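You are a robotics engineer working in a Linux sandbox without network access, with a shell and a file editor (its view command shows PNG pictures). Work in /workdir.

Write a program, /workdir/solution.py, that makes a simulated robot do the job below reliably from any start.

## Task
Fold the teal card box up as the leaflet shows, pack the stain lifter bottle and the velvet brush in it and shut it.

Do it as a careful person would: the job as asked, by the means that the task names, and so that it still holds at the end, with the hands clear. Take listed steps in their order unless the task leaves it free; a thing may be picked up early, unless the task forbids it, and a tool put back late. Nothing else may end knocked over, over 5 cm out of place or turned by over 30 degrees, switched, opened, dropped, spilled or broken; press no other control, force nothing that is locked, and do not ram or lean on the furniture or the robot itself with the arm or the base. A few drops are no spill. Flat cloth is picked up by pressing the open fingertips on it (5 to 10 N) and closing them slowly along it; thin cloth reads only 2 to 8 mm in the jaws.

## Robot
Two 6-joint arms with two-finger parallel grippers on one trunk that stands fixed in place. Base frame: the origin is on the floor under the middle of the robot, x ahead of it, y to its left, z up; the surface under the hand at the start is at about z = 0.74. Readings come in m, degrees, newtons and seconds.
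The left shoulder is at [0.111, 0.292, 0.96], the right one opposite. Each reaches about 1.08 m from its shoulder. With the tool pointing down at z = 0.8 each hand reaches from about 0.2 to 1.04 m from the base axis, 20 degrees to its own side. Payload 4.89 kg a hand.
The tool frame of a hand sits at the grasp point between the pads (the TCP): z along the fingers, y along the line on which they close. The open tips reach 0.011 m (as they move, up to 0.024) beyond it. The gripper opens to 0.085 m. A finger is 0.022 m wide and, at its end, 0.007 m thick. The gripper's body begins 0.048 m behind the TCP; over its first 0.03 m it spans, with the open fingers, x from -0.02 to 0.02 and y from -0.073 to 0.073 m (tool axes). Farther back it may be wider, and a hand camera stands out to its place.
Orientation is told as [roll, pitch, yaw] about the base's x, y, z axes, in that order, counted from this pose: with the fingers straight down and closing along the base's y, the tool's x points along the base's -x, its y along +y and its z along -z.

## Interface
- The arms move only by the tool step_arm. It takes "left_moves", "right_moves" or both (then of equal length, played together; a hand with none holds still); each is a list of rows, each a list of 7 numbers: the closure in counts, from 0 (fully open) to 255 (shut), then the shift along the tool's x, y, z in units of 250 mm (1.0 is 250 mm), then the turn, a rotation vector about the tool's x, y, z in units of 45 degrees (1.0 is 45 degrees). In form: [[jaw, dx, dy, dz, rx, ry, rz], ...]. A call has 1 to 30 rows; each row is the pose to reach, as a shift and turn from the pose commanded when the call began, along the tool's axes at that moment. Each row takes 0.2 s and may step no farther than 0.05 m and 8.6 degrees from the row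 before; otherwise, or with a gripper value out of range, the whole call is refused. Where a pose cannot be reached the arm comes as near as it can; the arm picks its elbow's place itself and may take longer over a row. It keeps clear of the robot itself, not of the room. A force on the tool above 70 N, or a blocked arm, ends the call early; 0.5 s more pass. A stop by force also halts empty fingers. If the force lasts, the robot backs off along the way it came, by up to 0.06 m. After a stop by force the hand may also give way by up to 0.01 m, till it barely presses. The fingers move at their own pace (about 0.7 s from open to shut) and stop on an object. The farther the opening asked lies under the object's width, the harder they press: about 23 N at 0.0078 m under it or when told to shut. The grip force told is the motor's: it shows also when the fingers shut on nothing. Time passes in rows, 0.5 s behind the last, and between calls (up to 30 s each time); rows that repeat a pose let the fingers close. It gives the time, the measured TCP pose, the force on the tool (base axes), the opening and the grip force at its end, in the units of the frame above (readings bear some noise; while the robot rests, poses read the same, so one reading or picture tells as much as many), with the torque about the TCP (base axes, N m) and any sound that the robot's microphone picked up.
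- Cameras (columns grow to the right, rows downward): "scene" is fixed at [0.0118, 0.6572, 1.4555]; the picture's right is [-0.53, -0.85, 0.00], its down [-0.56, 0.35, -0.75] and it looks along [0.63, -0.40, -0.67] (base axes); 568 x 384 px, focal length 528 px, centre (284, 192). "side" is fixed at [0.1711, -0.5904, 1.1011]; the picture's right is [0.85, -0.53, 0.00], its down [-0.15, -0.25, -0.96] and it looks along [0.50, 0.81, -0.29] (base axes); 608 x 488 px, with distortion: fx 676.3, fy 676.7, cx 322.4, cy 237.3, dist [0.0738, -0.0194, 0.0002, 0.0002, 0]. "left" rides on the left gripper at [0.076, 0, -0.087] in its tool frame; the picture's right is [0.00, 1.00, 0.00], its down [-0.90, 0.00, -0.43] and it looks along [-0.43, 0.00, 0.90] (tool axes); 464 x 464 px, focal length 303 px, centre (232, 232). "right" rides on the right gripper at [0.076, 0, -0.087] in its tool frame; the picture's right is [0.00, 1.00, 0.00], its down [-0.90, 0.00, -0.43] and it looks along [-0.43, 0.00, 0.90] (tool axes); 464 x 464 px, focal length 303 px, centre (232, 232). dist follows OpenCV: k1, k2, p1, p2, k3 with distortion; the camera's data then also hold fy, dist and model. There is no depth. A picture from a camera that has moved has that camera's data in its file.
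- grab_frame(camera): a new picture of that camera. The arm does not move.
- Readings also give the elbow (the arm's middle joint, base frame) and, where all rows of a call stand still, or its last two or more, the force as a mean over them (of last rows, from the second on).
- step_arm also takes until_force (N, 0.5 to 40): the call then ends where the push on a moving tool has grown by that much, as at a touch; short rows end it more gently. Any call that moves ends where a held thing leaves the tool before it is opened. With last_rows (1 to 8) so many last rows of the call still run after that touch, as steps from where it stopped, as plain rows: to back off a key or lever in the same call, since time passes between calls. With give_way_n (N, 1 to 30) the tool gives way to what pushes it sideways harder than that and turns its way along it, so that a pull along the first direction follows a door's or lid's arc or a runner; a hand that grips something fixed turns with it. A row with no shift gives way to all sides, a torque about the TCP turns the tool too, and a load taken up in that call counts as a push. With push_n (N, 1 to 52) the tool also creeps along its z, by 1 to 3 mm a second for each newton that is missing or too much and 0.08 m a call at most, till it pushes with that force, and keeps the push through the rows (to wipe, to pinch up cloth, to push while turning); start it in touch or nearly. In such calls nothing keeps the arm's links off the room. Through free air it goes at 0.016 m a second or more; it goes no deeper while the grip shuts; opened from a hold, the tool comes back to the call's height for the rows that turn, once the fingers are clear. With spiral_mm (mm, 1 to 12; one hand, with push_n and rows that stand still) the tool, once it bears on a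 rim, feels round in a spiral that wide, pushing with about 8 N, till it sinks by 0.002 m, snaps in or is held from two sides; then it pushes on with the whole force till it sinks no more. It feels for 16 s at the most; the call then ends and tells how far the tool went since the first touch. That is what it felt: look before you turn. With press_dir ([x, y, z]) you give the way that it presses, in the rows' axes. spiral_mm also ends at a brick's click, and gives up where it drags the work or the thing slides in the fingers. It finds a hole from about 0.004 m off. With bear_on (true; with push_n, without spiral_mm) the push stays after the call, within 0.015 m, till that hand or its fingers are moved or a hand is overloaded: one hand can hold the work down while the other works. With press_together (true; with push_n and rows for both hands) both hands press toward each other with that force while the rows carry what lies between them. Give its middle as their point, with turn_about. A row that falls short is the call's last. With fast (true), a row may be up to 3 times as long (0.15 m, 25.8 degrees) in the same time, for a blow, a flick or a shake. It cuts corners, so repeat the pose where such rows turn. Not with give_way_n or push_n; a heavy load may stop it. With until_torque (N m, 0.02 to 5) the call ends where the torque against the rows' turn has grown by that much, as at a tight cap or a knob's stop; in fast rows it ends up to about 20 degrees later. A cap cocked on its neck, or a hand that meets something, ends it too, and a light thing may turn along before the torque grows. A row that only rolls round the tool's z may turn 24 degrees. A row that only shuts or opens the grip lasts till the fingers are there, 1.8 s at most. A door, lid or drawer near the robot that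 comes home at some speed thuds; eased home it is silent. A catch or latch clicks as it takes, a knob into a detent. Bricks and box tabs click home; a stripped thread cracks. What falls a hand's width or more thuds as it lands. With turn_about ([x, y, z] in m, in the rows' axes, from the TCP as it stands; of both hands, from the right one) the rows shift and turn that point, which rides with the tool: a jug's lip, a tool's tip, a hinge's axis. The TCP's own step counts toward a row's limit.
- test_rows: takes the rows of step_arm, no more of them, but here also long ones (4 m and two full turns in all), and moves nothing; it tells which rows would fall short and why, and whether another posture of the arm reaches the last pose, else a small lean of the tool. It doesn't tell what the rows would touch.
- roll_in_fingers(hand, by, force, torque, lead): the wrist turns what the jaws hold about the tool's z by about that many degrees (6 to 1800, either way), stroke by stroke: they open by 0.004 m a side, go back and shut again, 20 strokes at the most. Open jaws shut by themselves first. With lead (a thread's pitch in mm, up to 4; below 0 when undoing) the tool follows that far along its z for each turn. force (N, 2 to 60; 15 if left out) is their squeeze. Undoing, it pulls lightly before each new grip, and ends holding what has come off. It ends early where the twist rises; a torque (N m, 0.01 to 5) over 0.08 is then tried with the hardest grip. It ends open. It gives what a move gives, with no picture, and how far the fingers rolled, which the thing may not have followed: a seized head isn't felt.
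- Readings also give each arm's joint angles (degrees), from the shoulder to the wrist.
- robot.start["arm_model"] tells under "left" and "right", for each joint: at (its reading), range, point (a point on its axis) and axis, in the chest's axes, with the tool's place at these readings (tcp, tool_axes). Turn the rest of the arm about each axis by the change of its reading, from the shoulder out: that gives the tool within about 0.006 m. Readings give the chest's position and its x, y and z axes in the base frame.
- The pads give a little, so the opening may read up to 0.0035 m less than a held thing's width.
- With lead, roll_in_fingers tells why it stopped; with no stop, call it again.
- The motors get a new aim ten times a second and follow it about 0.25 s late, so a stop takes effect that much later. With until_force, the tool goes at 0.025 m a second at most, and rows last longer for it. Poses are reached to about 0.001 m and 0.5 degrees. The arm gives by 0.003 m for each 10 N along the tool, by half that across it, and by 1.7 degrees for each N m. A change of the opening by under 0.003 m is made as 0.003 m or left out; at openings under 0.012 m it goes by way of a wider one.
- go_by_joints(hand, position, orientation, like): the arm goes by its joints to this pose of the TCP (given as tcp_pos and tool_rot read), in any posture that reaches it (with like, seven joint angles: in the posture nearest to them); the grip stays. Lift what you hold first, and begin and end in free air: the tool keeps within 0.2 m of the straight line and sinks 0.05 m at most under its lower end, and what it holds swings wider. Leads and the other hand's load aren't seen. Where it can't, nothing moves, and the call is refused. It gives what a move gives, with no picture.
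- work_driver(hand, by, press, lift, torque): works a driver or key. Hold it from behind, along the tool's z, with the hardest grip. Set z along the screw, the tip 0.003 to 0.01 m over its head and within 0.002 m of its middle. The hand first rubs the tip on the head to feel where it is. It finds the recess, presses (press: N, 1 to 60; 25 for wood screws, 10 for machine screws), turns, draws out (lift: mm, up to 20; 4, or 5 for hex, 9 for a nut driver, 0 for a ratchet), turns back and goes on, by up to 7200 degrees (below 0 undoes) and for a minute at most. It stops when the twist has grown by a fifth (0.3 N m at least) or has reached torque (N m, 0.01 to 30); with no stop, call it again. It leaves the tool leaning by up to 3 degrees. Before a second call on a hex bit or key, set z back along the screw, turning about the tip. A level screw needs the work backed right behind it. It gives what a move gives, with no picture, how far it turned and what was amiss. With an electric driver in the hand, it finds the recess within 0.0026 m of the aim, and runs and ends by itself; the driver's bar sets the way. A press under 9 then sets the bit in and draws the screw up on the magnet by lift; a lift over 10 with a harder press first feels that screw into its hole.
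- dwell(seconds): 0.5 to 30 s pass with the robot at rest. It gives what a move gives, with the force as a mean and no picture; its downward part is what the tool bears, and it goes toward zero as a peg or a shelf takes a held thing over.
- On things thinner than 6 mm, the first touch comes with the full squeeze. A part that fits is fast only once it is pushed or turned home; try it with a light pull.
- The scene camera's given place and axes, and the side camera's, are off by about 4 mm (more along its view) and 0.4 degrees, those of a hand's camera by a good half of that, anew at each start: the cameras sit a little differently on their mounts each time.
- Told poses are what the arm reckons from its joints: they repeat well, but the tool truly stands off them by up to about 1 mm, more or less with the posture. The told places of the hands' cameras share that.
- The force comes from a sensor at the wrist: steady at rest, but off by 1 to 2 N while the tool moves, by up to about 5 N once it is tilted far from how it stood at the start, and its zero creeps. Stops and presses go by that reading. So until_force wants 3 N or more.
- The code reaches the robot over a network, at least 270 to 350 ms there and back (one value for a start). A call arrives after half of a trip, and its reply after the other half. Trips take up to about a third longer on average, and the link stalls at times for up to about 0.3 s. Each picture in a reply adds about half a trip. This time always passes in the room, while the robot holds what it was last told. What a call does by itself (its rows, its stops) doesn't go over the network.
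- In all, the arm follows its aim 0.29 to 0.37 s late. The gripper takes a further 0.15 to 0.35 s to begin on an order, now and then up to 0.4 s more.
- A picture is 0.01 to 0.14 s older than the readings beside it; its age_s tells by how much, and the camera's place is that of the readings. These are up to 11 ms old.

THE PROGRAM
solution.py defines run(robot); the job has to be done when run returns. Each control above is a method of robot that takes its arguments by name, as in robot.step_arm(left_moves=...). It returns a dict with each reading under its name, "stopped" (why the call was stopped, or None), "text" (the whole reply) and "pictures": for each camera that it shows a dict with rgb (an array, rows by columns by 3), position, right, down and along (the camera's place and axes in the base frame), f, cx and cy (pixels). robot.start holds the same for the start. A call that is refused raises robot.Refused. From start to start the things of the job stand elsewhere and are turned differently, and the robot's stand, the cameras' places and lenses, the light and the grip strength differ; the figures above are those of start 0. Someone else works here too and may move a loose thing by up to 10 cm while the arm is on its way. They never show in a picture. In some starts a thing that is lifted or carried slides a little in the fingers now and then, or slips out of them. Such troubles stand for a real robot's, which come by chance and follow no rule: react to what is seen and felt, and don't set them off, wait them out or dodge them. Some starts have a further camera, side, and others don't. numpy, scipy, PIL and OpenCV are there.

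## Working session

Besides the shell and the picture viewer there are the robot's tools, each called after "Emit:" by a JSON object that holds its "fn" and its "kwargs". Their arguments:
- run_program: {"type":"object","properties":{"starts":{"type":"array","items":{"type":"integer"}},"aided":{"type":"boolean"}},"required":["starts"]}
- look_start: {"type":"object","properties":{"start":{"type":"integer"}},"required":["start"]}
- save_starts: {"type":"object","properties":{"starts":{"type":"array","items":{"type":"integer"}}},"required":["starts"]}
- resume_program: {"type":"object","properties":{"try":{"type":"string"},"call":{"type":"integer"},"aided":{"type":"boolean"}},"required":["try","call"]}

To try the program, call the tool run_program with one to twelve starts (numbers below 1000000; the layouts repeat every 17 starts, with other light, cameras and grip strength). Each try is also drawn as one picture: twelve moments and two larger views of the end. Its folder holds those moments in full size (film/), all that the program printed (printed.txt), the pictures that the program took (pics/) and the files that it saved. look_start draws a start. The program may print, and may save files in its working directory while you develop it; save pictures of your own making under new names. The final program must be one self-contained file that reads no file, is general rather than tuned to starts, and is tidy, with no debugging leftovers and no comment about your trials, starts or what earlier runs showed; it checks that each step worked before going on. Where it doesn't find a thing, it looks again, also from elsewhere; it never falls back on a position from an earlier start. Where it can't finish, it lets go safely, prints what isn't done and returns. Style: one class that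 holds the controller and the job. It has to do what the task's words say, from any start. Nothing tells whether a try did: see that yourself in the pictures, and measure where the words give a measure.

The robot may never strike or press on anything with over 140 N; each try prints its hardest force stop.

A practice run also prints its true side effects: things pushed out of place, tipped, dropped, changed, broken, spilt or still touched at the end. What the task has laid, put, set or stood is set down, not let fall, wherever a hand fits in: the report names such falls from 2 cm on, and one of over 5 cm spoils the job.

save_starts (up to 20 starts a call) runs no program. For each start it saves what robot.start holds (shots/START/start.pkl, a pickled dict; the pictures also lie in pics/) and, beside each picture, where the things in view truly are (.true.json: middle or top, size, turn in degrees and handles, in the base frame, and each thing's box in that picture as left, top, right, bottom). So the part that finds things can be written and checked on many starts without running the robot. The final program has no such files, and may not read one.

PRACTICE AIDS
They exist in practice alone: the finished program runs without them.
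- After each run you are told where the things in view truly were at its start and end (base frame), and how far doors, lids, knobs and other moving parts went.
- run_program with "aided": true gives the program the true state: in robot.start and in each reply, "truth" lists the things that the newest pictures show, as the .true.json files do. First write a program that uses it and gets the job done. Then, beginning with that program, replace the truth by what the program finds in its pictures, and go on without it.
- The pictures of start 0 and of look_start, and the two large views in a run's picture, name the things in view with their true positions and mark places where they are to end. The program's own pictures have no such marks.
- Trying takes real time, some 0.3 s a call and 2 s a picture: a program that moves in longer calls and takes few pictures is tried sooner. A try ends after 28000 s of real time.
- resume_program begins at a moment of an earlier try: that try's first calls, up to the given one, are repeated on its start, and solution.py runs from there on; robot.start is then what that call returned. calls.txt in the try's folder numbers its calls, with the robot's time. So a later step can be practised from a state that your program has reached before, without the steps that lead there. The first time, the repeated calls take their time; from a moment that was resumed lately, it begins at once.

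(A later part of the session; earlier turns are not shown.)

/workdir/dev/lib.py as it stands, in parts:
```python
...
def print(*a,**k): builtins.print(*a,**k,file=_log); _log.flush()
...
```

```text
truly, parts that move: teal card box lid flap turns from 90 (shut) to 0 (open) degrees: 0 at the start, 0 to 119.9 on the way, 84.9 at the end; teal card box right lid wing turns from 90 (shut) to 0 (open) degrees: 0 at the start, 0 to 162.8 on the way, 89.3 at the end; teal card box lid turns from 90 (shut) to 0 (open) degrees: 0 at the start, -0.7 to 94.8 on the way, 94.8 at the end; teal card box right front ear turns from 90 (shut) to 0 (open) degrees: -0 at the start, -43.6 to 158.3 on the way, 89.6 at the end; teal card box right side turns from 90 (shut) to 0 (open) degrees: 0 at the start, 0 to 150.5 on the way, 89.6 at the end; teal card box left lid wing turns from 90 (shut) to 0 (open) degrees: 0 at the start, 0 to 160.6 on the way, 93.1 at the end; teal card box back wall turns from 90 (shut) to 0 (open) degrees: -0 at the start, -1.2 to 91.4 on the way, 87.8 at the end; teal card box right back ear turns from 90 (shut) to 0 (open) degrees: 0 at the start, -43.6 to 159.7 on the way, 89.4 at the end
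The box is folded, packed and shut.

start 195153: the program ran to its end; ended at 837 s after 358 calls; force stops 0; side effects: none; picture: runs/077_start195153/film.png
truly, at the start (base frame, m): teal card box middle [0.723, 0.389, 0.741], turned -177.0 degrees; stain lifter bottle middle [0.728, 0.717, 0.75], turned -115.0 degrees; teal card box inside top [0.723, 0.387, 0.743], turned -177.0 degrees; velvet brush middle [0.569, -0.005, 0.751], turned 149.0 degrees; teal card box right lid wing middle [0.629, 0.179, 0.741], turned to 0.0 degrees (shut 90.0, open 0.0); teal card box right back ear middle [0.613, 0.28, 0.741], turned to 0.0 degrees (shut 90.0, open 0.0); scrap tray middle [0.585, 0.815, 0.755], turned -90.0 degrees; teal card box lid flap middle [0.74, 0.095, 0.741], turned to 0.0 degrees (shut 90.0, open 0.0); teal card box lid middle [0.734, 0.188, 0.741], turned to -0.0 degrees (shut 90.0, open 0.0); teal card box back wall middle [0.729, 0.286, 0.741], turned to 0.0 degrees (shut 90.0, open 0.0); teal card box right side middle [0.607, 0.382, 0.741], turned to 0.0 degrees (shut 90.0, open 0.0)
truly, at the end (base frame, m): teal card box middle [0.678, 0.303, 0.741], turned -169.0 degrees; stain lifter bottle middle [0.709, 0.308, 0.753], turned 101.0 degrees; teal card box inside top [0.678, 0.301, 0.743], turned -169.0 degrees; velvet brush middle [0.644, 0.291, 0.754], turned -78.0 degrees; teal card box lid middle [0.679, 0.296, 0.786], turned to 94.8 degrees (shut 90.0, open 0.0); teal card box wall top middle [0.663, 0.377, 0.79], turned to 89.9 degrees (shut 90.0, open 0.0); teal card box inner wall middle [0.664, 0.374, 0.766], turned to 89.2 degrees (shut 90.0, open 0.0); teal card box back wall middle [0.693, 0.224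, 0.766], turned to 87.6 degrees (shut 90.0, open 0.0); teal card box lid flap middle [0.665, 0.369, 0.764], turned to 84.8 degrees (shut 90.0, open 0.0); teal card box left lid wing middle [0.763, 0.315, 0.768], turned to 93.2 degrees (shut 90.0, open 0.0); teal card box right lid wing middle [0.593, 0.281, 0.768], turned to 89.3 degrees (shut 90.0, open 0.0); teal card box front wall middle [0.662, 0.381, 0.766], turned to 89.4 degrees (shut 90.0, open 0.0); teal card box left side middle [0.768, 0.321, 0.766], turned to 89.7 degrees (shut 90.0, open 0.0); teal card box right side middle [0.588, 0.285, 0.766], turned to 89.7 degrees (shut 90.0, open 0.0); teal card box left back ear middle [0.756, 0.241, 0.766], turned to 90.0 degrees (shut 90.0, open 0.0); teal card box right back ear middle [0.629, 0.216, 0.766], turned to 90.0 degrees (shut 90.0, open 0.0)
truly, parts that move: teal card box right lid wing turns from 90 (shut) to 0 (open) degrees: 0 at the start, 0 to 160.7 on the way, 89.3 at the end; teal card box right back ear turns from 90 (shut) to 0 (open) degrees: 0 at the start, -42.7 to 160.6 on the way, 90 at the end; teal card box lid flap turns from 90 (shut) to 0 (open) degrees: 0 at the start, -0.2 to 116.3 on the way, 84.8 at the end; teal card box lid turns from 90 (shut) to 0 (open) degrees: -0 at the start, -0.6 to 94.8 on the way, 94.8 at the end; teal card box back wall turns from 90 (shut) to 0 (open) degrees: 0 at the start, -1.3 to 91.4 on the way, 87.6 at the end; teal card box right side turns from 90 (shut) to 0 (open) degrees: 0 at the start, 0 to 150.3 on the way, 89.7 at the end; teal card box right front ear turns from 90 (shut) to 0 (open) degrees: -0 at the start, -42.8 to 158.5 on the way, 89.6 at the end; teal card box inner wall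 turns from 90 (shut) to 0 (open) degrees: 0 at the start, 0 to 104 on the way, 89.2 at the end
The box is folded, packed and shut.

start 146535: the program ran to its end; ended at 823 s after 344 calls; force stops 0; side effects: none; picture: runs/077_start146535/film.png
truly, at the start (base frame, m): teal card box middle [0.626, 0.386, 0.741], turned -174.0 degrees; stain lifter bottle middle [0.75, 0.716, 0.75], turned 28.0 degrees; teal card box inside top [0.626, 0.384, 0.743], turned -174.0 degrees; velvet brush middle [0.732, -0.018, 0.751], turned -162.0 degrees; teal card box right lid wing middle [0.543, 0.172, 0.741], turned to 0.0 degrees (shut 90.0, open 0.0); teal card box lid flap middle [0.657, 0.093, 0.741], turned to 0.0 degrees (shut 90.0, open 0.0); teal card box right front ear middle [0.5, 0.478, 0.741], turned to -0.0 degrees (shut 90.0, open 0.0); teal card box lid middle [0.647, 0.186, 0.741], turned to 0.0 degrees (shut 90.0, open 0.0); teal card box right back ear middle [0.522, 0.272, 0.741], turned to 0.0 degrees (shut 90.0, open 0.0); teal card box inner wall middle [0.61, 0.543, 0.741], turned to 0.0 degrees (shut 90.0, open 0.0); teal card box wall top middle [0.613, 0.516, 0.741], turned to -0.0 degrees (shut 90.0, open 0.0); teal card box front wall middle [0.615, 0.489, 0.741], turned to -0.0 degrees (shut 90.0, open 0.0); teal card box back wall middle [0.637, 0.283, 0.741], turned to -0.0 degrees (shut 90.0, open 0.0); teal card box right side middle [0.511, 0.374, 0.741], turned to 0.0 degrees (shut 90.0, open 0.0); scrap tray middle [0.585, 0.815, 0.755], turned -90.0 degrees; teal card box left lid wing middle [0.752, 0.194, 0.741], turned to 0.0 degrees (shut 90.0, open 0.0)
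truly, at the end (base frame, m): teal card box middle [0.671, 0.304, 0.741], turned -179.0 degrees; stain lifter bottle middle [0.703, 0.302, 0.753], turned -89.0 degrees; teal card box inside top [0.671, 0.303, 0.743], turned -179.0 degrees; velvet brush middle [0.637, 0.301, 0.754], turned -90.0 degrees; teal card box lid middle [0.671, 0.297, 0.786], turned to 95.0 degrees (shut 90.0, open 0.0); teal card box wall top middle [0.67, 0.381, 0.79], turned to 89.9 degrees (shut 90.0, open 0.0); teal card box inner wall middle [0.67, 0.377, 0.766], turned to 89.3 degrees (shut 90.0, open 0.0); teal card box back wall middle [0.673, 0.224, 0.766], turned to 87.6 degrees (shut 90.0, open 0.0); teal card box lid flap middle [0.67, 0.372, 0.763], turned to 84.7 degrees (shut 90.0, open 0.0); teal card box left lid wing middle [0.758, 0.301, 0.768], turned to 92.0 degrees (shut 90.0, open 0.0); teal card box front wall middle [0.67, 0.384, 0.766], turned to 89.4 degrees (shut 90.0, open 0.0); teal card box right lid wing middle [0.584, 0.298, 0.768], turned to 89.9 degrees (shut 90.0, open 0.0); teal card box left side middle [0.763, 0.306, 0.766], turned to 89.7 degrees (shut 90.0, open 0.0); teal card box right side middle [0.58, 0.303, 0.766], turned to 89.7 degrees (shut 90.0, open 0.0); teal card box left back ear middle [0.737, 0.23, 0.766], turned to 89.4 degrees (shut 90.0, open 0.0); teal card box right back ear middle [0.608, 0.227, 0.766], turned to 89.4 degrees (shut 90.0, open 0.0)
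truly, parts that move: teal card box right lid wing turns from 90 (shut) to 0 (open) degrees: 0 at the start, 0 to 162.4 on the way, 89.9 at the end; teal card box lid flap turns from 90 (shut) to 0 (open) degrees: 0 at the start, -0.1 to 118.2 on the way, 84.7 at the end; teal card box right front ear turns from 90 (shut) to 0 (open) degrees: -0 at the start, -39 to 158.8 on the way, 89.6 at the end; teal card box lid turns from 90 (shut) to 0 (open) degrees: 0 at the start, -0.7 to 95 on the way, 95 at the end; teal card box right back ear turns from 90 (shut) to 0 (open) degrees: 0 at the start, -38.9 to 160.7 on the way, 89.4 at the end; teal card box inner wall turns from 90 (shut) to 0 (open) degrees: 0 at the start, 0 to 103.3 on the way, 89.3 at the end; teal card box wall top turns from 90 (shut) to 0 (open) degrees: -0 at the start, -0.3 to 96.6 on the way, 89.9 at the end; teal card box front wall turns from 90 (shut) to 0 (open) degrees: -0 at the start, -0.1 to 90.6 on the way, 89.4 at the end
The box is folded, packed and shut.

start 434619: the program ran to its end; ended at 797 s after 324 calls; force stops 0; side effects: none; picture: runs/077_start434619/film.png
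truly, at the start (base frame, m): teal card box middle [0.639, 0.345, 0.741], turned 167.0 degrees; stain lifter bottle middle [0.569, 0.613, 0.75], turned 117.0 degrees; teal card box inside top [0.639, 0.343, 0.743], turned 167.0 degrees; velvet brush middle [0.81, -0.065, 0.751], turned -104.0 degrees; teal card box lid flap middle [0.572, 0.058, 0.741], turned to 0.0 degrees (shut 90.0, open 0.0); teal card box lid middle [0.593, 0.149, 0.741], turned to 0.0 degrees (shut 90.0, open 0.0); teal card box right lid wing middle [0.49, 0.17, 0.741], turned to 0.0 degrees (shut 90.0, open 0.0); teal card box left lid wing middle [0.695, 0.122, 0.741], turned to 0.0 degrees (shut 90.0, open 0.0); teal card box right front ear middle [0.551, 0.473, 0.741], turned to -0.0 degrees (shut 90.0, open 0.0); teal card box back wall middle [0.616, 0.244, 0.741], turned to -0.0 degrees (shut 90.0, open 0.0); teal card box right side middle [0.527, 0.371, 0.741], turned to 0.0 degrees (shut 90.0, open 0.0); teal card box right back ear middle [0.504, 0.271, 0.741], turned to 0.0 degrees (shut 90.0, open 0.0); teal card box left back ear middle [0.728, 0.218, 0.741], turned to 0.0 degrees (shut 90.0, open 0.0); teal card box front wall middle [0.663, 0.445, 0.741], turned to -0.0 degrees (shut 90.0, open 0.0); teal card box wall top middle [0.669, 0.472, 0.741], turned to -0.0 degrees (shut 90.0, open 0.0); teal card box inner wall middle [0.675, 0.498, 0.741], turned to 0.0 degrees (shut 90.0, open 0.0)
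truly, at the end (base frame, m): teal card box middle [0.647, 0.323, 0.741], turned 179.0 degrees; stain lifter bottle middle [0.68, 0.315, 0.753], turned -91.0 degrees; teal card box inside top [0.647, 0.321, 0.743], turned 179.0 degrees; velvet brush middle [0.612, 0.32, 0.754], turned -91.0 degrees; teal card box lid middle [0.647, 0.316, 0.786], turned to 94.9 degrees (shut 90.0, open 0.0); teal card box wall top middle [0.648, 0.399, 0.79], turned to 89.8 degrees (shut 90.0, open 0.0); teal card box back wall middle [0.646, 0.243, 0.766], turned to 87.7 degrees (shut 90.0, open 0.0); teal card box inner wall middle [0.648, 0.395, 0.766], turned to 89.4 degrees (shut 90.0, open 0.0); teal card box lid flap middle [0.648, 0.391, 0.763], turned to 84.9 degrees (shut 90.0, open 0.0); teal card box left lid wing middle [0.733, 0.317, 0.768], turned to 93.2 degrees (shut 90.0, open 0.0); teal card box right lid wing middle [0.56, 0.319, 0.768], turned to 90.1 degrees (shut 90.0, open 0.0); teal card box front wall middle [0.648, 0.402, 0.766], turned to 89.4 degrees (shut 90.0, open 0.0); teal card box left side middle [0.739, 0.322, 0.766], turned to 89.6 degrees (shut 90.0, open 0.0); teal card box right side middle [0.555, 0.324, 0.766], turned to 89.6 degrees (shut 90.0, open 0.0); teal card box left back ear middle [0.711, 0.246, 0.766], turned to 89.4 degrees (shut 90.0, open 0.0); teal card box right back ear middle [0.582, 0.247, 0.766], turned to 89.4 degrees (shut 90.0, open 0.0)
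truly, parts that move: teal card box lid flap turns from 90 (shut) to 0 (open) degrees: 0 at the start, 0 to 121.4 on the way, 84.9 at the end; teal card box lid turns from 90 (shut) to 0 (open) degrees: 0 at the start, -0.6 to 94.9 on the way, 94.9 at the end; teal card box right lid wing turns from 90 (shut) to 0 (open) degrees: 0 at the start, 0 to 160.3 on the way, 90.1 at the end; teal card box left lid wing turns from 90 (shut) to 0 (open) degrees: 0 at the start, 0 to 161.1 on the way, 93.2 at the end; teal card box right front ear turns from 90 (shut) to 0 (open) degrees: -0 at the start, -31.5 to 159.1 on the way, 89.6 at the end; teal card box back wall turns from 90 (shut) to 0 (open) degrees: -0 at the start, -1.1 to 91.4 on the way, 87.7 at the end; teal card box right side turns from 90 (shut) to 0 (open) degrees: 0 at the start, 0 to 147.6 on the way, 89.6 at the end; teal card box right back ear turns from 90 (shut) to 0 (open) degrees: 0 at the start, -31.4 to 160.8 on the way, 89.4 at the end
The box is folded, packed and shut.

start 542996: the program ran to its end; ended at 842 s after 348 calls; force stops 0; side effects: none; picture: runs/077_start542996/film.png
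truly, at the start (base frame, m): teal card box middle [0.671, 0.406, 0.741], turned 155.0 degrees; stain lifter bottle middle [0.573, 0.697, 0.75], turned -74.0 degrees; teal card box inside top [0.67, 0.404, 0.743], turned 155.0 degrees; velvet brush middle [0.774, 0.057, 0.751], turned -162.0 degrees; teal card box lid flap middle [0.548, 0.138, 0.741], turned to 0.0 degrees (shut 90.0, open 0.0); teal card box left lid wing middle [0.681, 0.176, 0.741], turned to 0.0 degrees (shut 90.0, open 0.0); teal card box lid middle [0.587, 0.223, 0.741], turned to 0.0 degrees (shut 90.0, open 0.0); teal card box right back ear middle [0.523, 0.361, 0.741], turned to 0.0 degrees (shut 90.0, open 0.0); teal card box right side middle [0.566, 0.454, 0.741], turned to 0.0 degrees (shut 90.0, open 0.0); teal card box right lid wing middle [0.49, 0.264, 0.741], turned to 0.0 degrees (shut 90.0, open 0.0); teal card box right front ear middle [0.61, 0.55, 0.741], turned to -0.0 degrees (shut 90.0, open 0.0); teal card box left back ear middle [0.733, 0.264, 0.741], turned to 0.0 degrees (shut 90.0, open 0.0); teal card box back wall middle [0.628, 0.312, 0.741], turned to -0.0 degrees (shut 90.0, open 0.0)
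truly, at the end (base frame, m): teal card box middle [0.669, 0.309, 0.741], turned 178.0 degrees; stain lifter bottle middle [0.703, 0.303, 0.753], turned 88.0 degrees; teal card box inside top [0.669, 0.307, 0.743], turned 178.0 degrees; velvet brush middle [0.635, 0.307, 0.754], turned -91.0 degrees; teal card box lid middle [0.669, 0.302, 0.786], turned to 94.9 degrees (shut 90.0, open 0.0); teal card box wall top middle [0.672, 0.385, 0.79], turned to 90.2 degrees (shut 90.0, open 0.0); teal card box inner wall middle [0.672, 0.381, 0.766], turned to 89.0 degrees (shut 90.0, open 0.0); teal card box back wall middle [0.667, 0.229, 0.766], turned to 87.6 degrees (shut 90.0, open 0.0); teal card box lid flap middle [0.671, 0.376, 0.764], turned to 84.8 degrees (shut 90.0, open 0.0); teal card box left lid wing middle [0.755, 0.302, 0.768], turned to 93.1 degrees (shut 90.0, open 0.0); teal card box right lid wing middle [0.582, 0.307, 0.768], turned to 89.6 degrees (shut 90.0, open 0.0); teal card box front wall middle [0.672, 0.388, 0.766], turned to 89.4 degrees (shut 90.0, open 0.0); teal card box left side middle [0.761, 0.306, 0.766], turned to 89.7 degrees (shut 90.0, open 0.0); teal card box right side middle [0.578, 0.312, 0.766], turned to 89.6 degrees (shut 90.0, open 0.0); teal card box left back ear middle [0.732, 0.231, 0.766], turned to 89.8 degrees (shut 90.0, open 0.0); teal card box right back ear middle [0.603, 0.235, 0.766], turned to 89.5 degrees (shut 90.0, open 0.0)
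truly, parts that move: teal card box lid flap turns from 90 (shut) to 0 (open) degrees: 0 at the start, -0.1 to 121.6 on the way, 84.8 at the end; teal card box left lid wing turns from 90 (shut) to 0 (open) degrees: 0 at the start, 0 to 160.5 on the way, 93.1 at the end; teal card box lid turns from 90 (shut) to 0 (open) degrees: 0 at the start, -0.7 to 94.9 on the way, 94.9 at the end; teal card box right back ear turns from 90 (shut) to 0 (open) degrees: 0 at the start, -47.6 to 159.7 on the way, 89.5 at the end; teal card box right side turns from 90 (shut) to 0 (open) degrees: 0 at the start, 0 to 151.6 on the way, 89.6 at the end; teal card box right lid wing turns from 90 (shut) to 0 (open) degrees: 0 at the start, 0 to 162.4 on the way, 89.6 at the end; teal card box right front ear turns from 90 (shut) to 0 (open) degrees: -0 at the start, -47.7 to 158.9 on the way, 89.6 at the end; teal card box left back ear turns from 90 (shut) to 0 (open) degrees: 0 at the start, -27.4 to 161.5 on the way, 89.8 at the end
The box is folded, packed and shut.

start 363409: the program ran to its end; ended at 758 s after 320 calls; force stops 0; side effects: none; picture: runs/077_start363409/film.png
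truly, at the start (base frame, m): teal card box middle [0.65, 0.086, 0.741], turned 17.0 degrees; stain lifter bottle middle [0.695, 0.559, 0.75], turned 1.0 degrees; teal card box inside top [0.65, 0.088, 0.743], turned 17.0 degrees; velvet brush middle [0.54, -0.133, 0.751], turned -81.0 degrees; teal card box left front ear middle [0.571, -0.048, 0.741], turned to -0.0 degrees (shut 90.0, open 0.0); teal card box left side middle [0.54, 0.052, 0.741], turned to 0.0 degrees (shut 90.0, open 0.0); teal card box wall top middle [0.689, -0.039, 0.741], turned to -0.0 degrees (shut 90.0, open 0.0); teal card box inner wall middle [0.696, -0.065, 0.741], turned to 0.0 degrees (shut 90.0, open 0.0); teal card box front wall middle [0.681, -0.013, 0.741], turned to -0.0 degrees (shut 90.0, open 0.0); teal card box lid flap middle [0.564, 0.368, 0.741], turned to 0.0 degrees (shut 90.0, open 0.0); teal card box left back ear middle [0.51, 0.15, 0.741], turned to 0.0 degrees (shut 90.0, open 0.0); teal card box right front ear middle [0.791, 0.019, 0.741], turned to -0.0 degrees (shut 90.0, open 0.0); teal card box back wall middle [0.62, 0.185, 0.741], turned to -0.0 degrees (shut 90.0, open 0.0); teal card box lid middle [0.591, 0.278, 0.741], turned to 0.0 degrees (shut 90.0, open 0.0); teal card box right lid wing middle [0.691, 0.312, 0.741], turned to 0.0 degrees (shut 90.0, open 0.0); teal card box right side middle [0.761, 0.12, 0.741], turned to 0.0 degrees (shut 90.0, open 0.0)
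truly, at the end (base frame, m): teal card box middle [0.622, 0.131, 0.741], turned 3.0 degrees; stain lifter bottle middle [0.653, 0.137, 0.753], turned -88.0 degrees; teal card box inside top [0.621, 0.132, 0.743], turned 3.0 degrees; velvet brush middle [0.587, 0.133, 0.754], turned -87.0 degrees; teal card box lid middle [0.621, 0.137, 0.786], turned to 94.1 degrees (shut 90.0, open 0.0); teal card box wall top middle [0.625, 0.055, 0.789], turned to 90.9 degrees (shut 90.0, open 0.0); teal card box inner wall middle [0.625, 0.059, 0.766], turned to 88.3 degrees (shut 90.0, open 0.0); teal card box back wall middle [0.618, 0.21, 0.766], turned to 88.3 degrees (shut 90.0, open 0.0); teal card box lid flap middle [0.625, 0.063, 0.764], turned to 85.7 degrees (shut 90.0, open 0.0); teal card box right lid wing middle [0.707, 0.139, 0.768], turned to 93.4 degrees (shut 90.0, open 0.0); teal card box front wall middle [0.625, 0.051, 0.766], turned to 89.4 degrees (shut 90.0, open 0.0); teal card box left lid wing middle [0.534, 0.13, 0.768], turned to 89.4 degrees (shut 90.0, open 0.0); teal card box right side middle [0.713, 0.135, 0.766], turned to 89.6 degrees (shut 90.0, open 0.0); teal card box left side middle [0.53, 0.126, 0.766], turned to 89.6 degrees (shut 90.0, open 0.0); teal card box right back ear middle [0.682, 0.209, 0.766], turned to 90.2 degrees (shut 90.0, open 0.0); teal card box left back ear middle [0.553, 0.203, 0.766], turned to 89.5 degrees (shut 90.0, open 0.0)
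truly, parts that move: teal card box left front ear turns from 90 (shut) to 0 (open) degrees: -0 at the start, -40 to 157.9 on the way, 89.6 at the end; teal card box left side turns from 90 (shut) to 0 (open) degrees: 0 at the start, 0 to 149.7 on the way, 89.6 at the end; teal card box wall top turns from 90 (shut) to 0 (open) degrees: -0 at the start, -0.2 to 93.3 on the way, 90.9 at the end; teal card box inner wall turns from 90 (shut) to 0 (open) degrees: 0 at the start, 0 to 106.4 on the way, 88.3 at the end; teal card box front wall turns from 90 (shut) to 0 (open) degrees: -0 at the start, -0.1 to 90.6 on the way, 89.4 at the end; teal card box lid flap turns from 90 (shut) to 0 (open) degrees: 0 at the start, -0.1 to 119.9 on the way, 85.7 at the end; teal card box left back ear turns from 90 (shut) to 0 (open) degrees: 0 at the start, -39.9 to 160.5 on the way, 89.5 at the end; teal card box right front ear turns from 90 (shut) to 0 (open) degrees: -0 at the start, -21.6 to 158.4 on the way, 89.6 at the end
The box is folded, packed and shut.

start 663358: the program ran to its end; ended at 847 s after 359 calls; force stops 0; side effects: none; picture: runs/077_start663358/film.png
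truly, at the start (base frame, m): teal card box middle [0.718, 0.077, 0.741], turned 15.0 degrees; stain lifter bottle middle [0.716, 0.642, 0.75], turned -169.0 degrees; teal card box inside top [0.718, 0.078, 0.743], turned 15.0 degrees; velvet brush middle [0.512, 0.099, 0.751], turned -62.0 degrees; teal card box left front ear middle [0.634, -0.055, 0.741], turned to -0.0 degrees (shut 90.0, open 0.0); teal card box left side middle [0.607, 0.047, 0.741], turned to 0.0 degrees (shut 90.0, open 0.0); teal card box lid flap middle [0.642, 0.361, 0.741], turned to 0.0 degrees (shut 90.0, open 0.0); teal card box wall top middle [0.752, -0.049, 0.741], turned to -0.0 degrees (shut 90.0, open 0.0); teal card box front wall middle [0.745, -0.023, 0.741], turned to -0.0 degrees (shut 90.0, open 0.0); teal card box inner wall middle [0.759, -0.075, 0.741], turned to 0.0 degrees (shut 90.0, open 0.0); teal card box lid middle [0.666, 0.271, 0.741], turned to 0.0 degrees (shut 90.0, open 0.0); teal card box left back ear middle [0.58, 0.146, 0.741], turned to 0.0 degrees (shut 90.0, open 0.0); teal card box left lid wing middle [0.564, 0.247, 0.741], turned to 0.0 degrees (shut 90.0, open 0.0); teal card box right lid wing middle [0.767, 0.301, 0.741], turned to 0.0 degrees (shut 90.0, open 0.0); scrap tray middle [0.535, 0.715, 0.755], turned -90.0 degrees; teal card box back wall middle [0.692, 0.176, 0.741], turned to -0.0 degrees (shut 90.0, open 0.0)
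truly, at the end (base frame, m): teal card box middle [0.683, 0.035, 0.741], turned 0.0 degrees; stain lifter bottle middle [0.714, 0.036, 0.753], turned -90.0 degrees; teal card box inside top [0.683, 0.037, 0.743], turned 0.0 degrees; velvet brush middle [0.648, 0.038, 0.754], turned 89.0 degrees; teal card box lid middle [0.683, 0.04, 0.786], turned to 92.8 degrees (shut 90.0, open 0.0); teal card box wall top middle [0.682, -0.041, 0.789], turned to 91.0 degrees (shut 90.0, open 0.0); teal card box inner wall middle [0.682, -0.037, 0.766], turned to 88.1 degrees (shut 90.0, open 0.0); teal card box lid flap middle [0.682, -0.034, 0.763], turned to 87.3 degrees (shut 90.0, open 0.0); teal card box back wall middle [0.683, 0.114, 0.766], turned to 89.7 degrees (shut 90.0, open 0.0); teal card box right lid wing middle [0.768, 0.038, 0.768], turned to 94.0 degrees (shut 90.0, open 0.0); teal card box front wall middle [0.682, -0.044, 0.766], turned to 89.4 degrees (shut 90.0, open 0.0); teal card box left lid wing middle [0.596, 0.038, 0.768], turned to 90.0 degrees (shut 90.0, open 0.0); teal card box right side middle [0.774, 0.035, 0.766], turned to 89.5 degrees (shut 90.0, open 0.0); teal card box left side middle [0.591, 0.035, 0.766], turned to 89.5 degrees (shut 90.0, open 0.0); teal card box right back ear middle [0.748, 0.111, 0.766], turned to 89.7 degrees (shut 90.0, open 0.0); teal card box left back ear middle [0.618, 0.111, 0.766], turned to 89.6 degrees (shut 90.0, open 0.0)
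truly, parts that move: teal card box left front ear turns from 90 (shut) to 0 (open) degrees: -0 at the start, -31.8 to 158.9 on the way, 89.6 at the end; teal card box left side turns from 90 (shut) to 0 (open) degrees: 0 at the start, 0 to 147.7 on the way, 89.5 at the end; teal card box lid flap turns from 90 (shut) to 0 (open) degrees: 0 at the start, 0 to 119.5 on the way, 87.3 at the end; teal card box wall top turns from 90 (shut) to 0 (open) degrees: -0 at the start, -0.2 to 92.5 on the way, 91 at the end; teal card box front wall turns from 90 (shut) to 0 (open) degrees: -0 at the start, -0.1 to 90.6 on the way, 89.4 at the end; teal card box inner wall turns from 90 (shut) to 0 (open) degrees: 0 at the start, 0 to 107.2 on the way, 88.1 at the end; teal card box lid turns from 90 (shut) to 0 (open) degrees: 0 at the start, -0.8 to 92.8 on the way, 92.8 at the end; teal card box left back ear turns from 90 (shut) to 0 (open) degrees: 0 at the start, -31.7 to 159.5 on the way, 89.6 at the end
Trying to pack the bottle: stopped in row 5 (left hand): the held thing left the tool; the commanded pose is now the measured one
The box is folded, packed and shut.

start 93868: the program ran to its end; ended at 777 s after 322 calls; force stops 0; side effects: none; picture: runs/077_start93868/film.png
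truly, at the start (base frame, m): teal card box middle [0.722, 0.258, 0.741], turned 10.0 degrees; stain lifter bottle middle [0.608, 0.609, 0.75], turned -7.0 degrees; teal card box inside top [0.722, 0.259, 0.743], turned 10.0 degrees; velvet brush middle [0.738, -0.035, 0.751], turned 38.0 degrees; teal card box left lid wing middle [0.583, 0.441, 0.741], turned to 0.0 degrees (shut 90.0, open 0.0); teal card box left back ear middle [0.591, 0.339, 0.741], turned to 0.0 degrees (shut 90.0, open 0.0); teal card box left front ear middle [0.627, 0.134, 0.741], turned to -0.0 degrees (shut 90.0, open 0.0); teal card box left side middle [0.609, 0.238, 0.741], turned to 0.0 degrees (shut 90.0, open 0.0); teal card box lid middle [0.688, 0.456, 0.741], turned to 0.0 degrees (shut 90.0, open 0.0); teal card box inner wall middle [0.75, 0.102, 0.741], turned to 0.0 degrees (shut 90.0, open 0.0); teal card box wall top middle [0.745, 0.129, 0.741], turned to -0.0 degrees (shut 90.0, open 0.0); teal card box back wall middle [0.705, 0.359, 0.741], turned to -0.0 degrees (shut 90.0, open 0.0); teal card box lid flap middle [0.671, 0.548, 0.741], turned to 0.0 degrees (shut 90.0, open 0.0); teal card box front wall middle [0.74, 0.156, 0.741], turned to -0.0 degrees (shut 90.0, open 0.0); teal card box right lid wing middle [0.791, 0.477, 0.741], turned to 0.0 degrees (shut 90.0, open 0.0); teal card box right front ear middle [0.854, 0.174, 0.741], turned to -0.0 degrees (shut 90.0, open 0.0)
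truly, at the end (base frame, m): teal card box middle [0.612, 0.164, 0.741], turned -8.0 degrees; stain lifter bottle middle [0.643, 0.163, 0.753], turned 83.0 degrees; teal card box inside top [0.612, 0.165, 0.743], turned -8.0 degrees; velvet brush middle [0.577, 0.174, 0.754], turned 83.0 degrees; teal card box lid middle [0.612, 0.171, 0.786], turned to 94.9 degrees (shut 90.0, open 0.0); teal card box wall top middle [0.602, 0.088, 0.789], turned to 91.3 degrees (shut 90.0, open 0.0); teal card box back wall middle [0.622, 0.243, 0.766], turned to 87.6 degrees (shut 90.0, open 0.0); teal card box inner wall middle [0.602, 0.092, 0.766], turned to 87.8 degrees (shut 90.0, open 0.0); teal card box lid flap middle [0.603, 0.097, 0.764], turned to 84.8 degrees (shut 90.0, open 0.0); teal card box left lid wing middle [0.526, 0.18, 0.768], turned to 89.8 degrees (shut 90.0, open 0.0); teal card box right lid wing middle [0.697, 0.157, 0.768], turned to 93.3 degrees (shut 90.0, open 0.0); teal card box front wall middle [0.601, 0.085, 0.766], turned to 89.4 degrees (shut 90.0, open 0.0); teal card box left side middle [0.521, 0.176, 0.766], turned to 89.6 degrees (shut 90.0, open 0.0); teal card box right side middle [0.702, 0.152, 0.766], turned to 89.6 degrees (shut 90.0, open 0.0); teal card box left back ear middle [0.557, 0.248, 0.766], turned to 89.6 degrees (shut 90.0, open 0.0); teal card box right back ear middle [0.686, 0.23, 0.766], turned to 89.6 degrees (shut 90.0, open 0.0)
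truly, parts that move: teal card box left lid wing turns from 90 (shut) to 0 (open) degrees: 0 at the start, 0 to 162.4 on the way, 89.8 at the end; teal card box left back ear turns from 90 (shut) to 0 (open) degrees: 0 at the start, -28.7 to 160.7 on the way, 89.6 at the end; teal card box left front ear turns from 90 (shut) to 0 (open) degrees: -0 at the start, -28.7 to 158 on the way, 89.6 at the end; teal card box left side turns from 90 (shut) to 0 (open) degrees: 0 at the start, 0 to 147 on the way, 89.6 at the end; teal card box lid turns from 90 (shut) to 0 (open) degrees: 0 at the start, -0.7 to 94.9 on the way, 94.9 at the end; teal card box inner wall turns from 90 (shut) to 0 (open) degrees: 0 at the start, 0 to 104.5 on the way, 87.8 at the end; teal card box wall top turns from 90 (shut) to 0 (open) degrees: -0 at the start, -0.1 to 93 on the way, 91.3 at the end; teal card box back wall turns from 90 (shut) to 0 (open) degrees: -0 at the start, -1.2 to 91.3 on the way, 87.6 at the end
The box is folded, packed and shut.
```

View /workdir/runs/077_start663358/film.png

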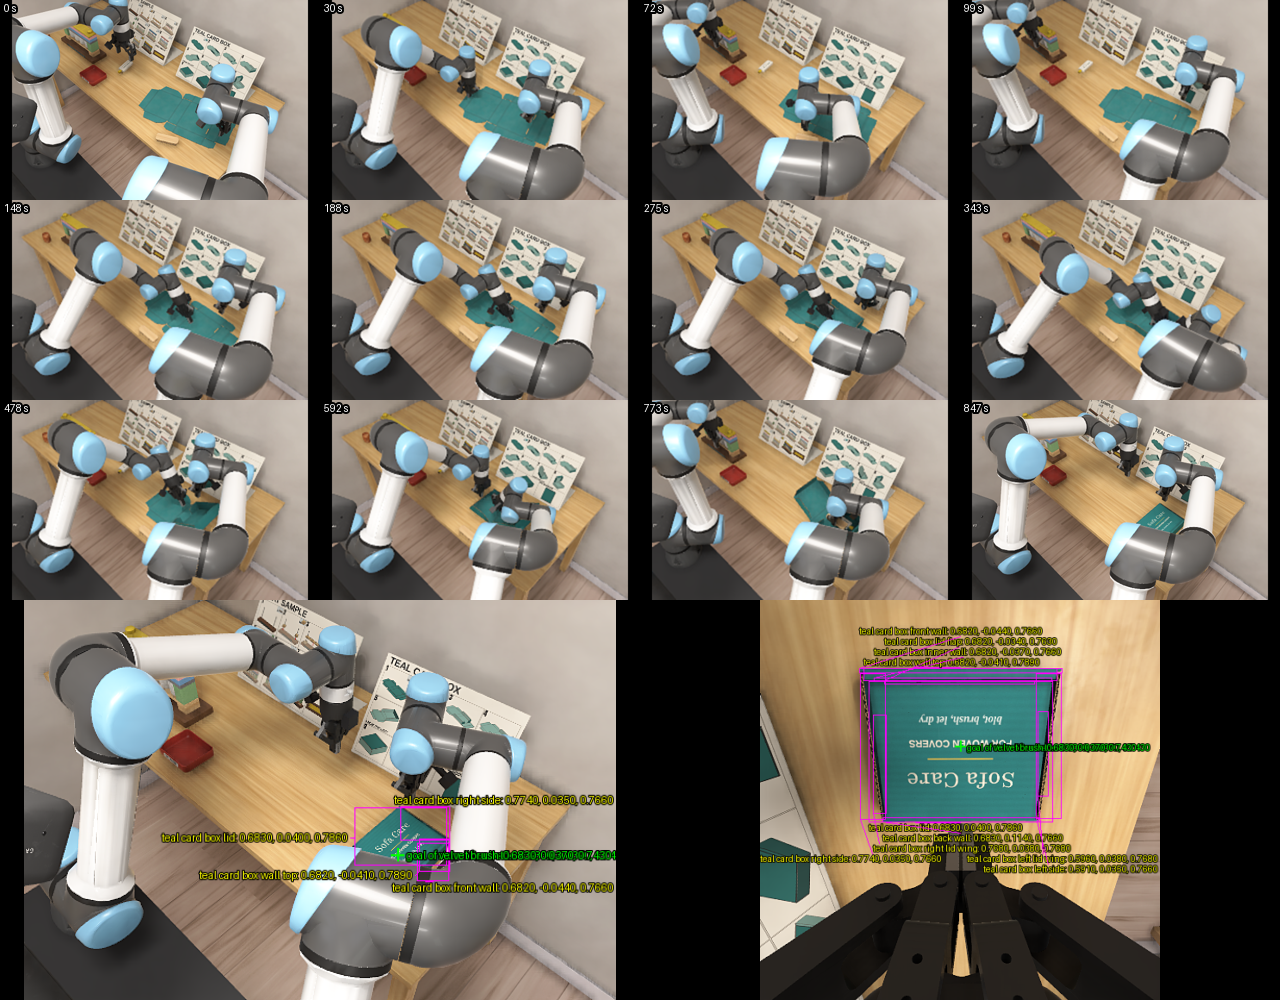

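```bash
cd /workdir && ls runs/077_start663358 && cat runs/077_start663358/printed.txt && tail -75 runs/077_start663358/calls.txt | cut -c1-200; cmp solution.py solution_077.py && echo same
```

```text
calls.txt
film
film.png
pics
printed.txt
solution.py
Trying to pack the bottle: stopped in row 5 (left hand): the held thing left the tool; the commanded pose is now the measured one
The box is folded, packed and shut.
285 677.5 s step_arm
286 681.4 s step_arm
287 681.8 s grab_frame
288 682.3 s grab_frame
289 684.9 s step_arm
290 685.3 s grab_frame
291 685.9 s grab_frame
292 690.2 s step_arm
293 694.0 s step_arm
294 694.4 s grab_frame
295 695.0 s grab_frame
296 696.7 s step_arm
297 698.1 s step_arm
298 698.4 s grab_frame
299 699.0 s grab_frame
300 702.7 s step_arm
301 707.4 s step_arm
302 707.8 s grab_frame
303 710.1 s step_arm
304 713.3 s step_arm
305 715.6 s step_arm
306 716.9 s step_arm
307 723.9 s step_arm
308 726.2 s step_arm
309 729.8 s step_arm
310 732.2 s step_arm
311 734.5 s step_arm
312 741.2 s step_arm
313 744.8 s step_arm
314 745.1 s grab_frame
315 745.6 s grab_frame
316 748.6 s step_arm
317 750.0 s step_arm
318 750.3 s grab_frame
319 750.9 s grab_frame
320 754.7 s step_arm
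321 757.4 s step_arm
322 757.8 s grab_frame
323 761.0 s step_arm
324 764.1 s step_arm
325 766.6 s step_arm
326 768.1 s step_arm
327 773.2 s step_arm
328 777.1 s step_arm
329 779.5 s step_arm
330 781.8 s step_arm
331 784.2 s step_arm
332 787.7 s step_arm
333 788.1 s grab_frame
334 788.6 s grab_frame
335 791.4 s step_arm
336 792.8 s step_arm
337 793.1 s grab_frame
338 793.7 s grab_frame
339 796.1 s step_arm
340 797.4 s step_arm
341 799.4 s step_arm
342 800.9 s step_arm
343 801.2 s grab_frame
344 809.6 s step_arm
345 811.3 s step_arm
346 815.8 s step_arm
347 817.1 s step_arm
348 818.7 s step_arm
349 820.1 s step_arm
350 822.8 s step_arm
351 824.8 s step_arm
352 826.6 s step_arm
353 832.1 s step_arm
354 835.8 s step_arm
355 842.7 s step_arm
356 843.8 s step_arm
357 846.0 s step_arm
358 846.4 s grab_frame
359 846.9 s grab_frame
same
```

```bash
cd /workdir && python3 - <<'E'
import glob
from PIL import Image, ImageDraw
ds=sorted(glob.glob('runs/077_start*'))
W=Image.new('RGB',(5*320,2*320))
for i,d in enumerate(ds):
    im=Image.open(d+'/film.png').crop((760,600,1160,1000)).resize((320,320))
    ps=sorted(glob.glob(d+'/pics/*.png'))
    im=Image.open(ps[-1]).convert('RGB').resize((320,320))
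    ImageDraw.Draw(im).text((4,4),d[14:],fill=(255,0,0))
    W.paste(im,(i%5*320,i//5*320))
W.save('/tmp/ends077.png')
print(sorted(glob.glob('runs/077_start663358/pics/*.png'))[-40:])
E
sed -n 268,292p runs/077_start663358/calls.txt
```

```text
['runs/077_start663358/pics/242_right.png', 'runs/077_start663358/pics/247_left.png', 'runs/077_start663358/pics/254_left.png', 'runs/077_start663358/pics/261_left.png', 'runs/077_start663358/pics/264_left.png', 'runs/077_start663358/pics/270_left.png', 'runs/077_start663358/pics/278_left.png', 'runs/077_start663358/pics/280_left.png', 'runs/077_start663358/pics/286_left.png', 'runs/077_start663358/pics/293_left.png', 'runs/077_start663358/pics/297_left.png', 'runs/077_start663358/pics/298_right.png', 'runs/077_start663358/pics/308_left.png', 'runs/077_start663358/pics/309_right.png', 'runs/077_start663358/pics/312_left.png', 'runs/077_start663358/pics/313_right.png', 'runs/077_start663358/pics/316_left.png', 'runs/077_start663358/pics/328_left.png', 'runs/077_start663358/pics/329_right.png', 'runs/077_start663358/pics/333_left.png', 'runs/077_start663358/pics/334_right.png', 'runs/077_start663358/pics/336_left.png', 'runs/077_start663358/pics/337_right.png', 'runs/077_start663358/pics/340_left.png', 'runs/077_start663358/pics/342_right.png', 'runs/077_start663358/pics/345_left.png', 'runs/077_start663358/pics/346_right.png', 'runs/077_start663358/pics/349_left.png', 'runs/077_start663358/pics/362_left.png', 'runs/077_start663358/pics/363_right.png', 'runs/077_start663358/pics/366_left.png', 'runs/077_start663358/pics/367_right.png', 'runs/077_start663358/pics/370_right.png', 'runs/077_start663358/pics/382_left.png', 'runs/077_start663358/pics/383_right.png', 'runs/077_start663358/pics/386_left.png', 'runs/077_start663358/pics/387_right.png',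 'runs/077_start663358/pics/392_left.png', 'runs/077_start663358/pics/408_left.png', 'runs/077_start663358/pics/409_right.png']
268 640.2 s grab_frame
269 644.0 s step_arm
270 647.9 s step_arm
271 648.3 s grab_frame
272 650.6 s step_arm
273 653.8 s step_arm
274 656.3 s step_arm
275 657.7 s step_arm
276 659.5 s step_arm
277 661.4 s step_arm
278 662.8 s step_arm
279 664.8 s step_arm
280 668.3 s step_arm
281 672.3 s step_arm
282 672.6 s grab_frame
283 673.2 s grab_frame
284 676.1 s step_arm
285 677.5 s step_arm
286 681.4 s step_arm
287 681.8 s grab_frame
288 682.3 s grab_frame
289 684.9 s step_arm
290 685.3 s grab_frame
291 685.9 s grab_frame
292 690.2 s step_arm
```

View /tmp/ends077.png

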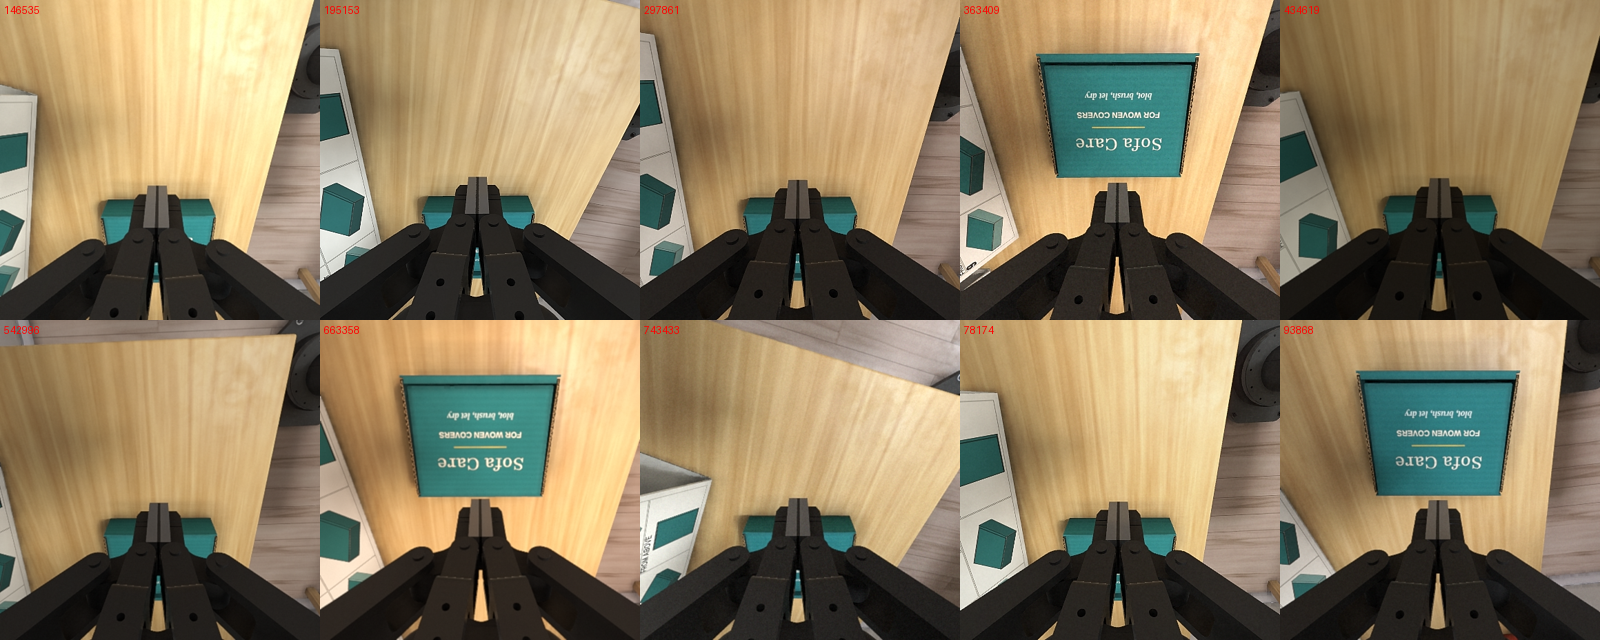

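```bash
cd /workdir && python3 - <<'E'
import glob
from PIL import Image, ImageDraw
ds=sorted(glob.glob('runs/077_start*'))
W=Image.new('RGB',(5*320,2*320))
for i,d in enumerate(ds):
    ps=sorted(glob.glob(d+'/pics/*.png'))
    p=ps[-1] if d[14:] in ('363409','663358','93868') else ps[-2]
    im=Image.open(p).convert('RGB').resize((320,320))
    ImageDraw.Draw(im).text((4,4),d[14:],fill=(255,0,0))
    W.paste(im,(i%5*320,i//5*320))
W.save('/tmp/ends077.png')
W=Image.new('RGB',(4*400,400))
for i,n in enumerate(['316_left','333_left','336_left','349_left']):
    W.paste(Image.open(f'runs/077_start663358/pics/{n}.png').convert('RGB').resize((400,400)),(i*400,0))
W.save('/tmp/slip077.png')
E
cmp solution.py runs/077_start663358/solution.py && echo "final file is the one that was run"; awk 'length>120' solution.py | wc -l; grep -n -i -E "open\(|truth|debug|pickle|imwrite" solution.py
```

```text
final file is the one that was run
0
```

View /tmp/ends077.png

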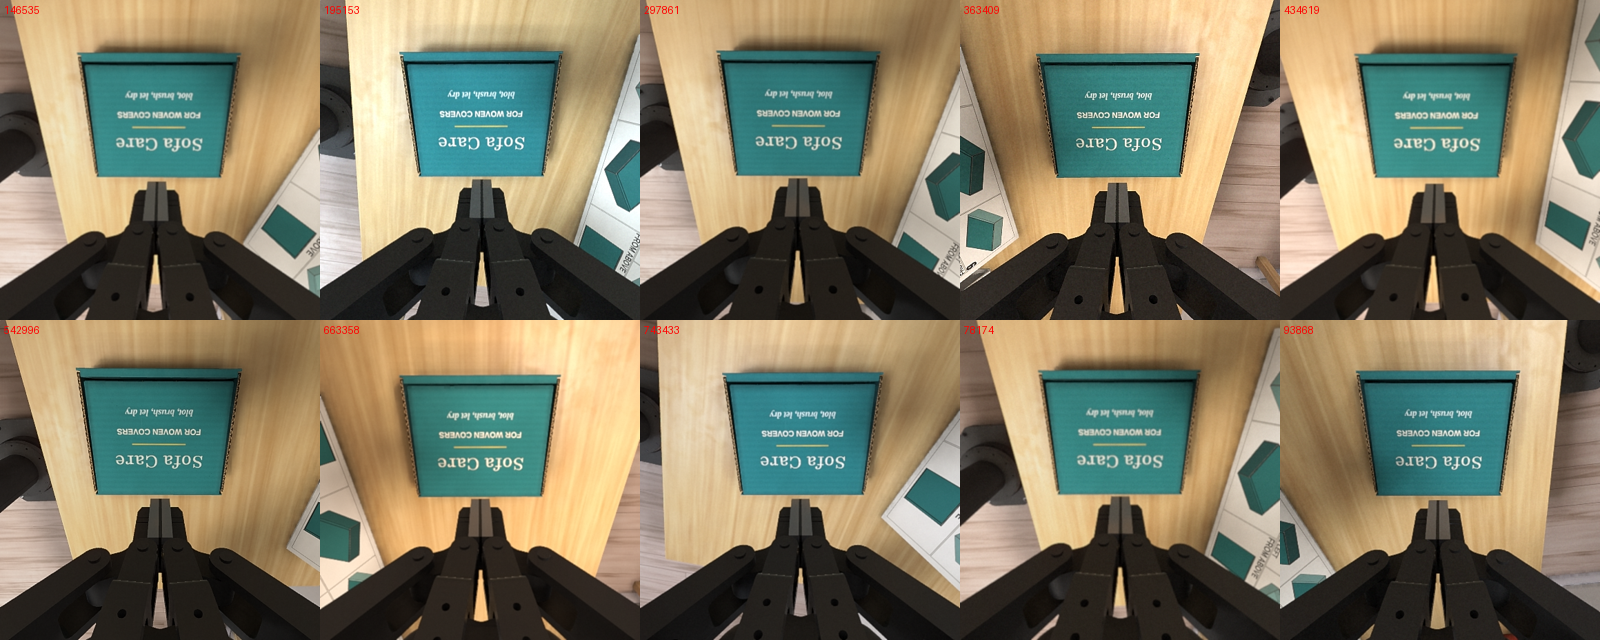

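View /tmp/slip077.png

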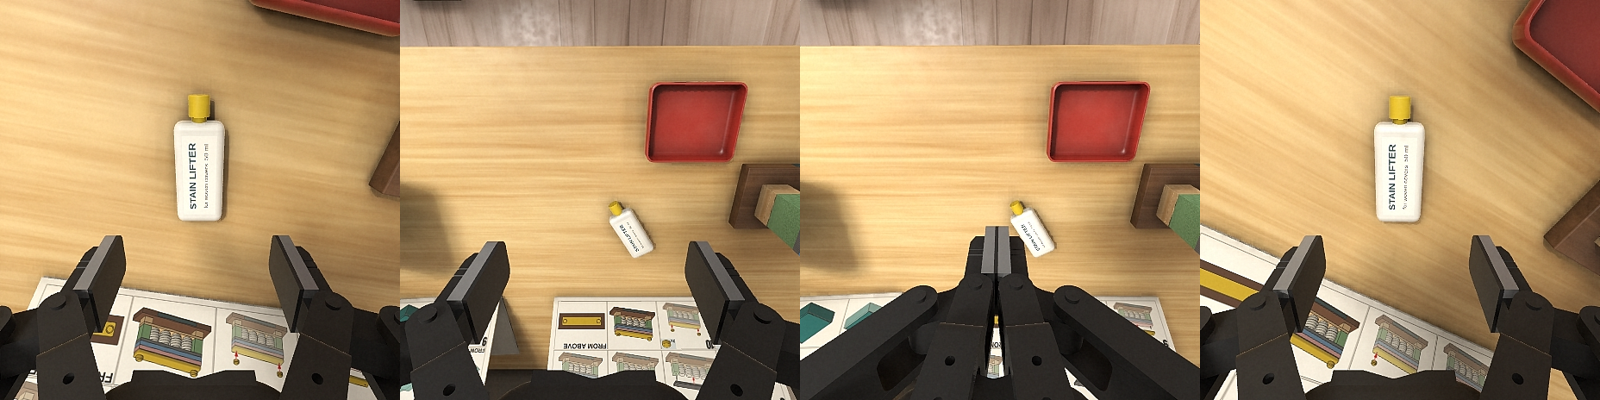

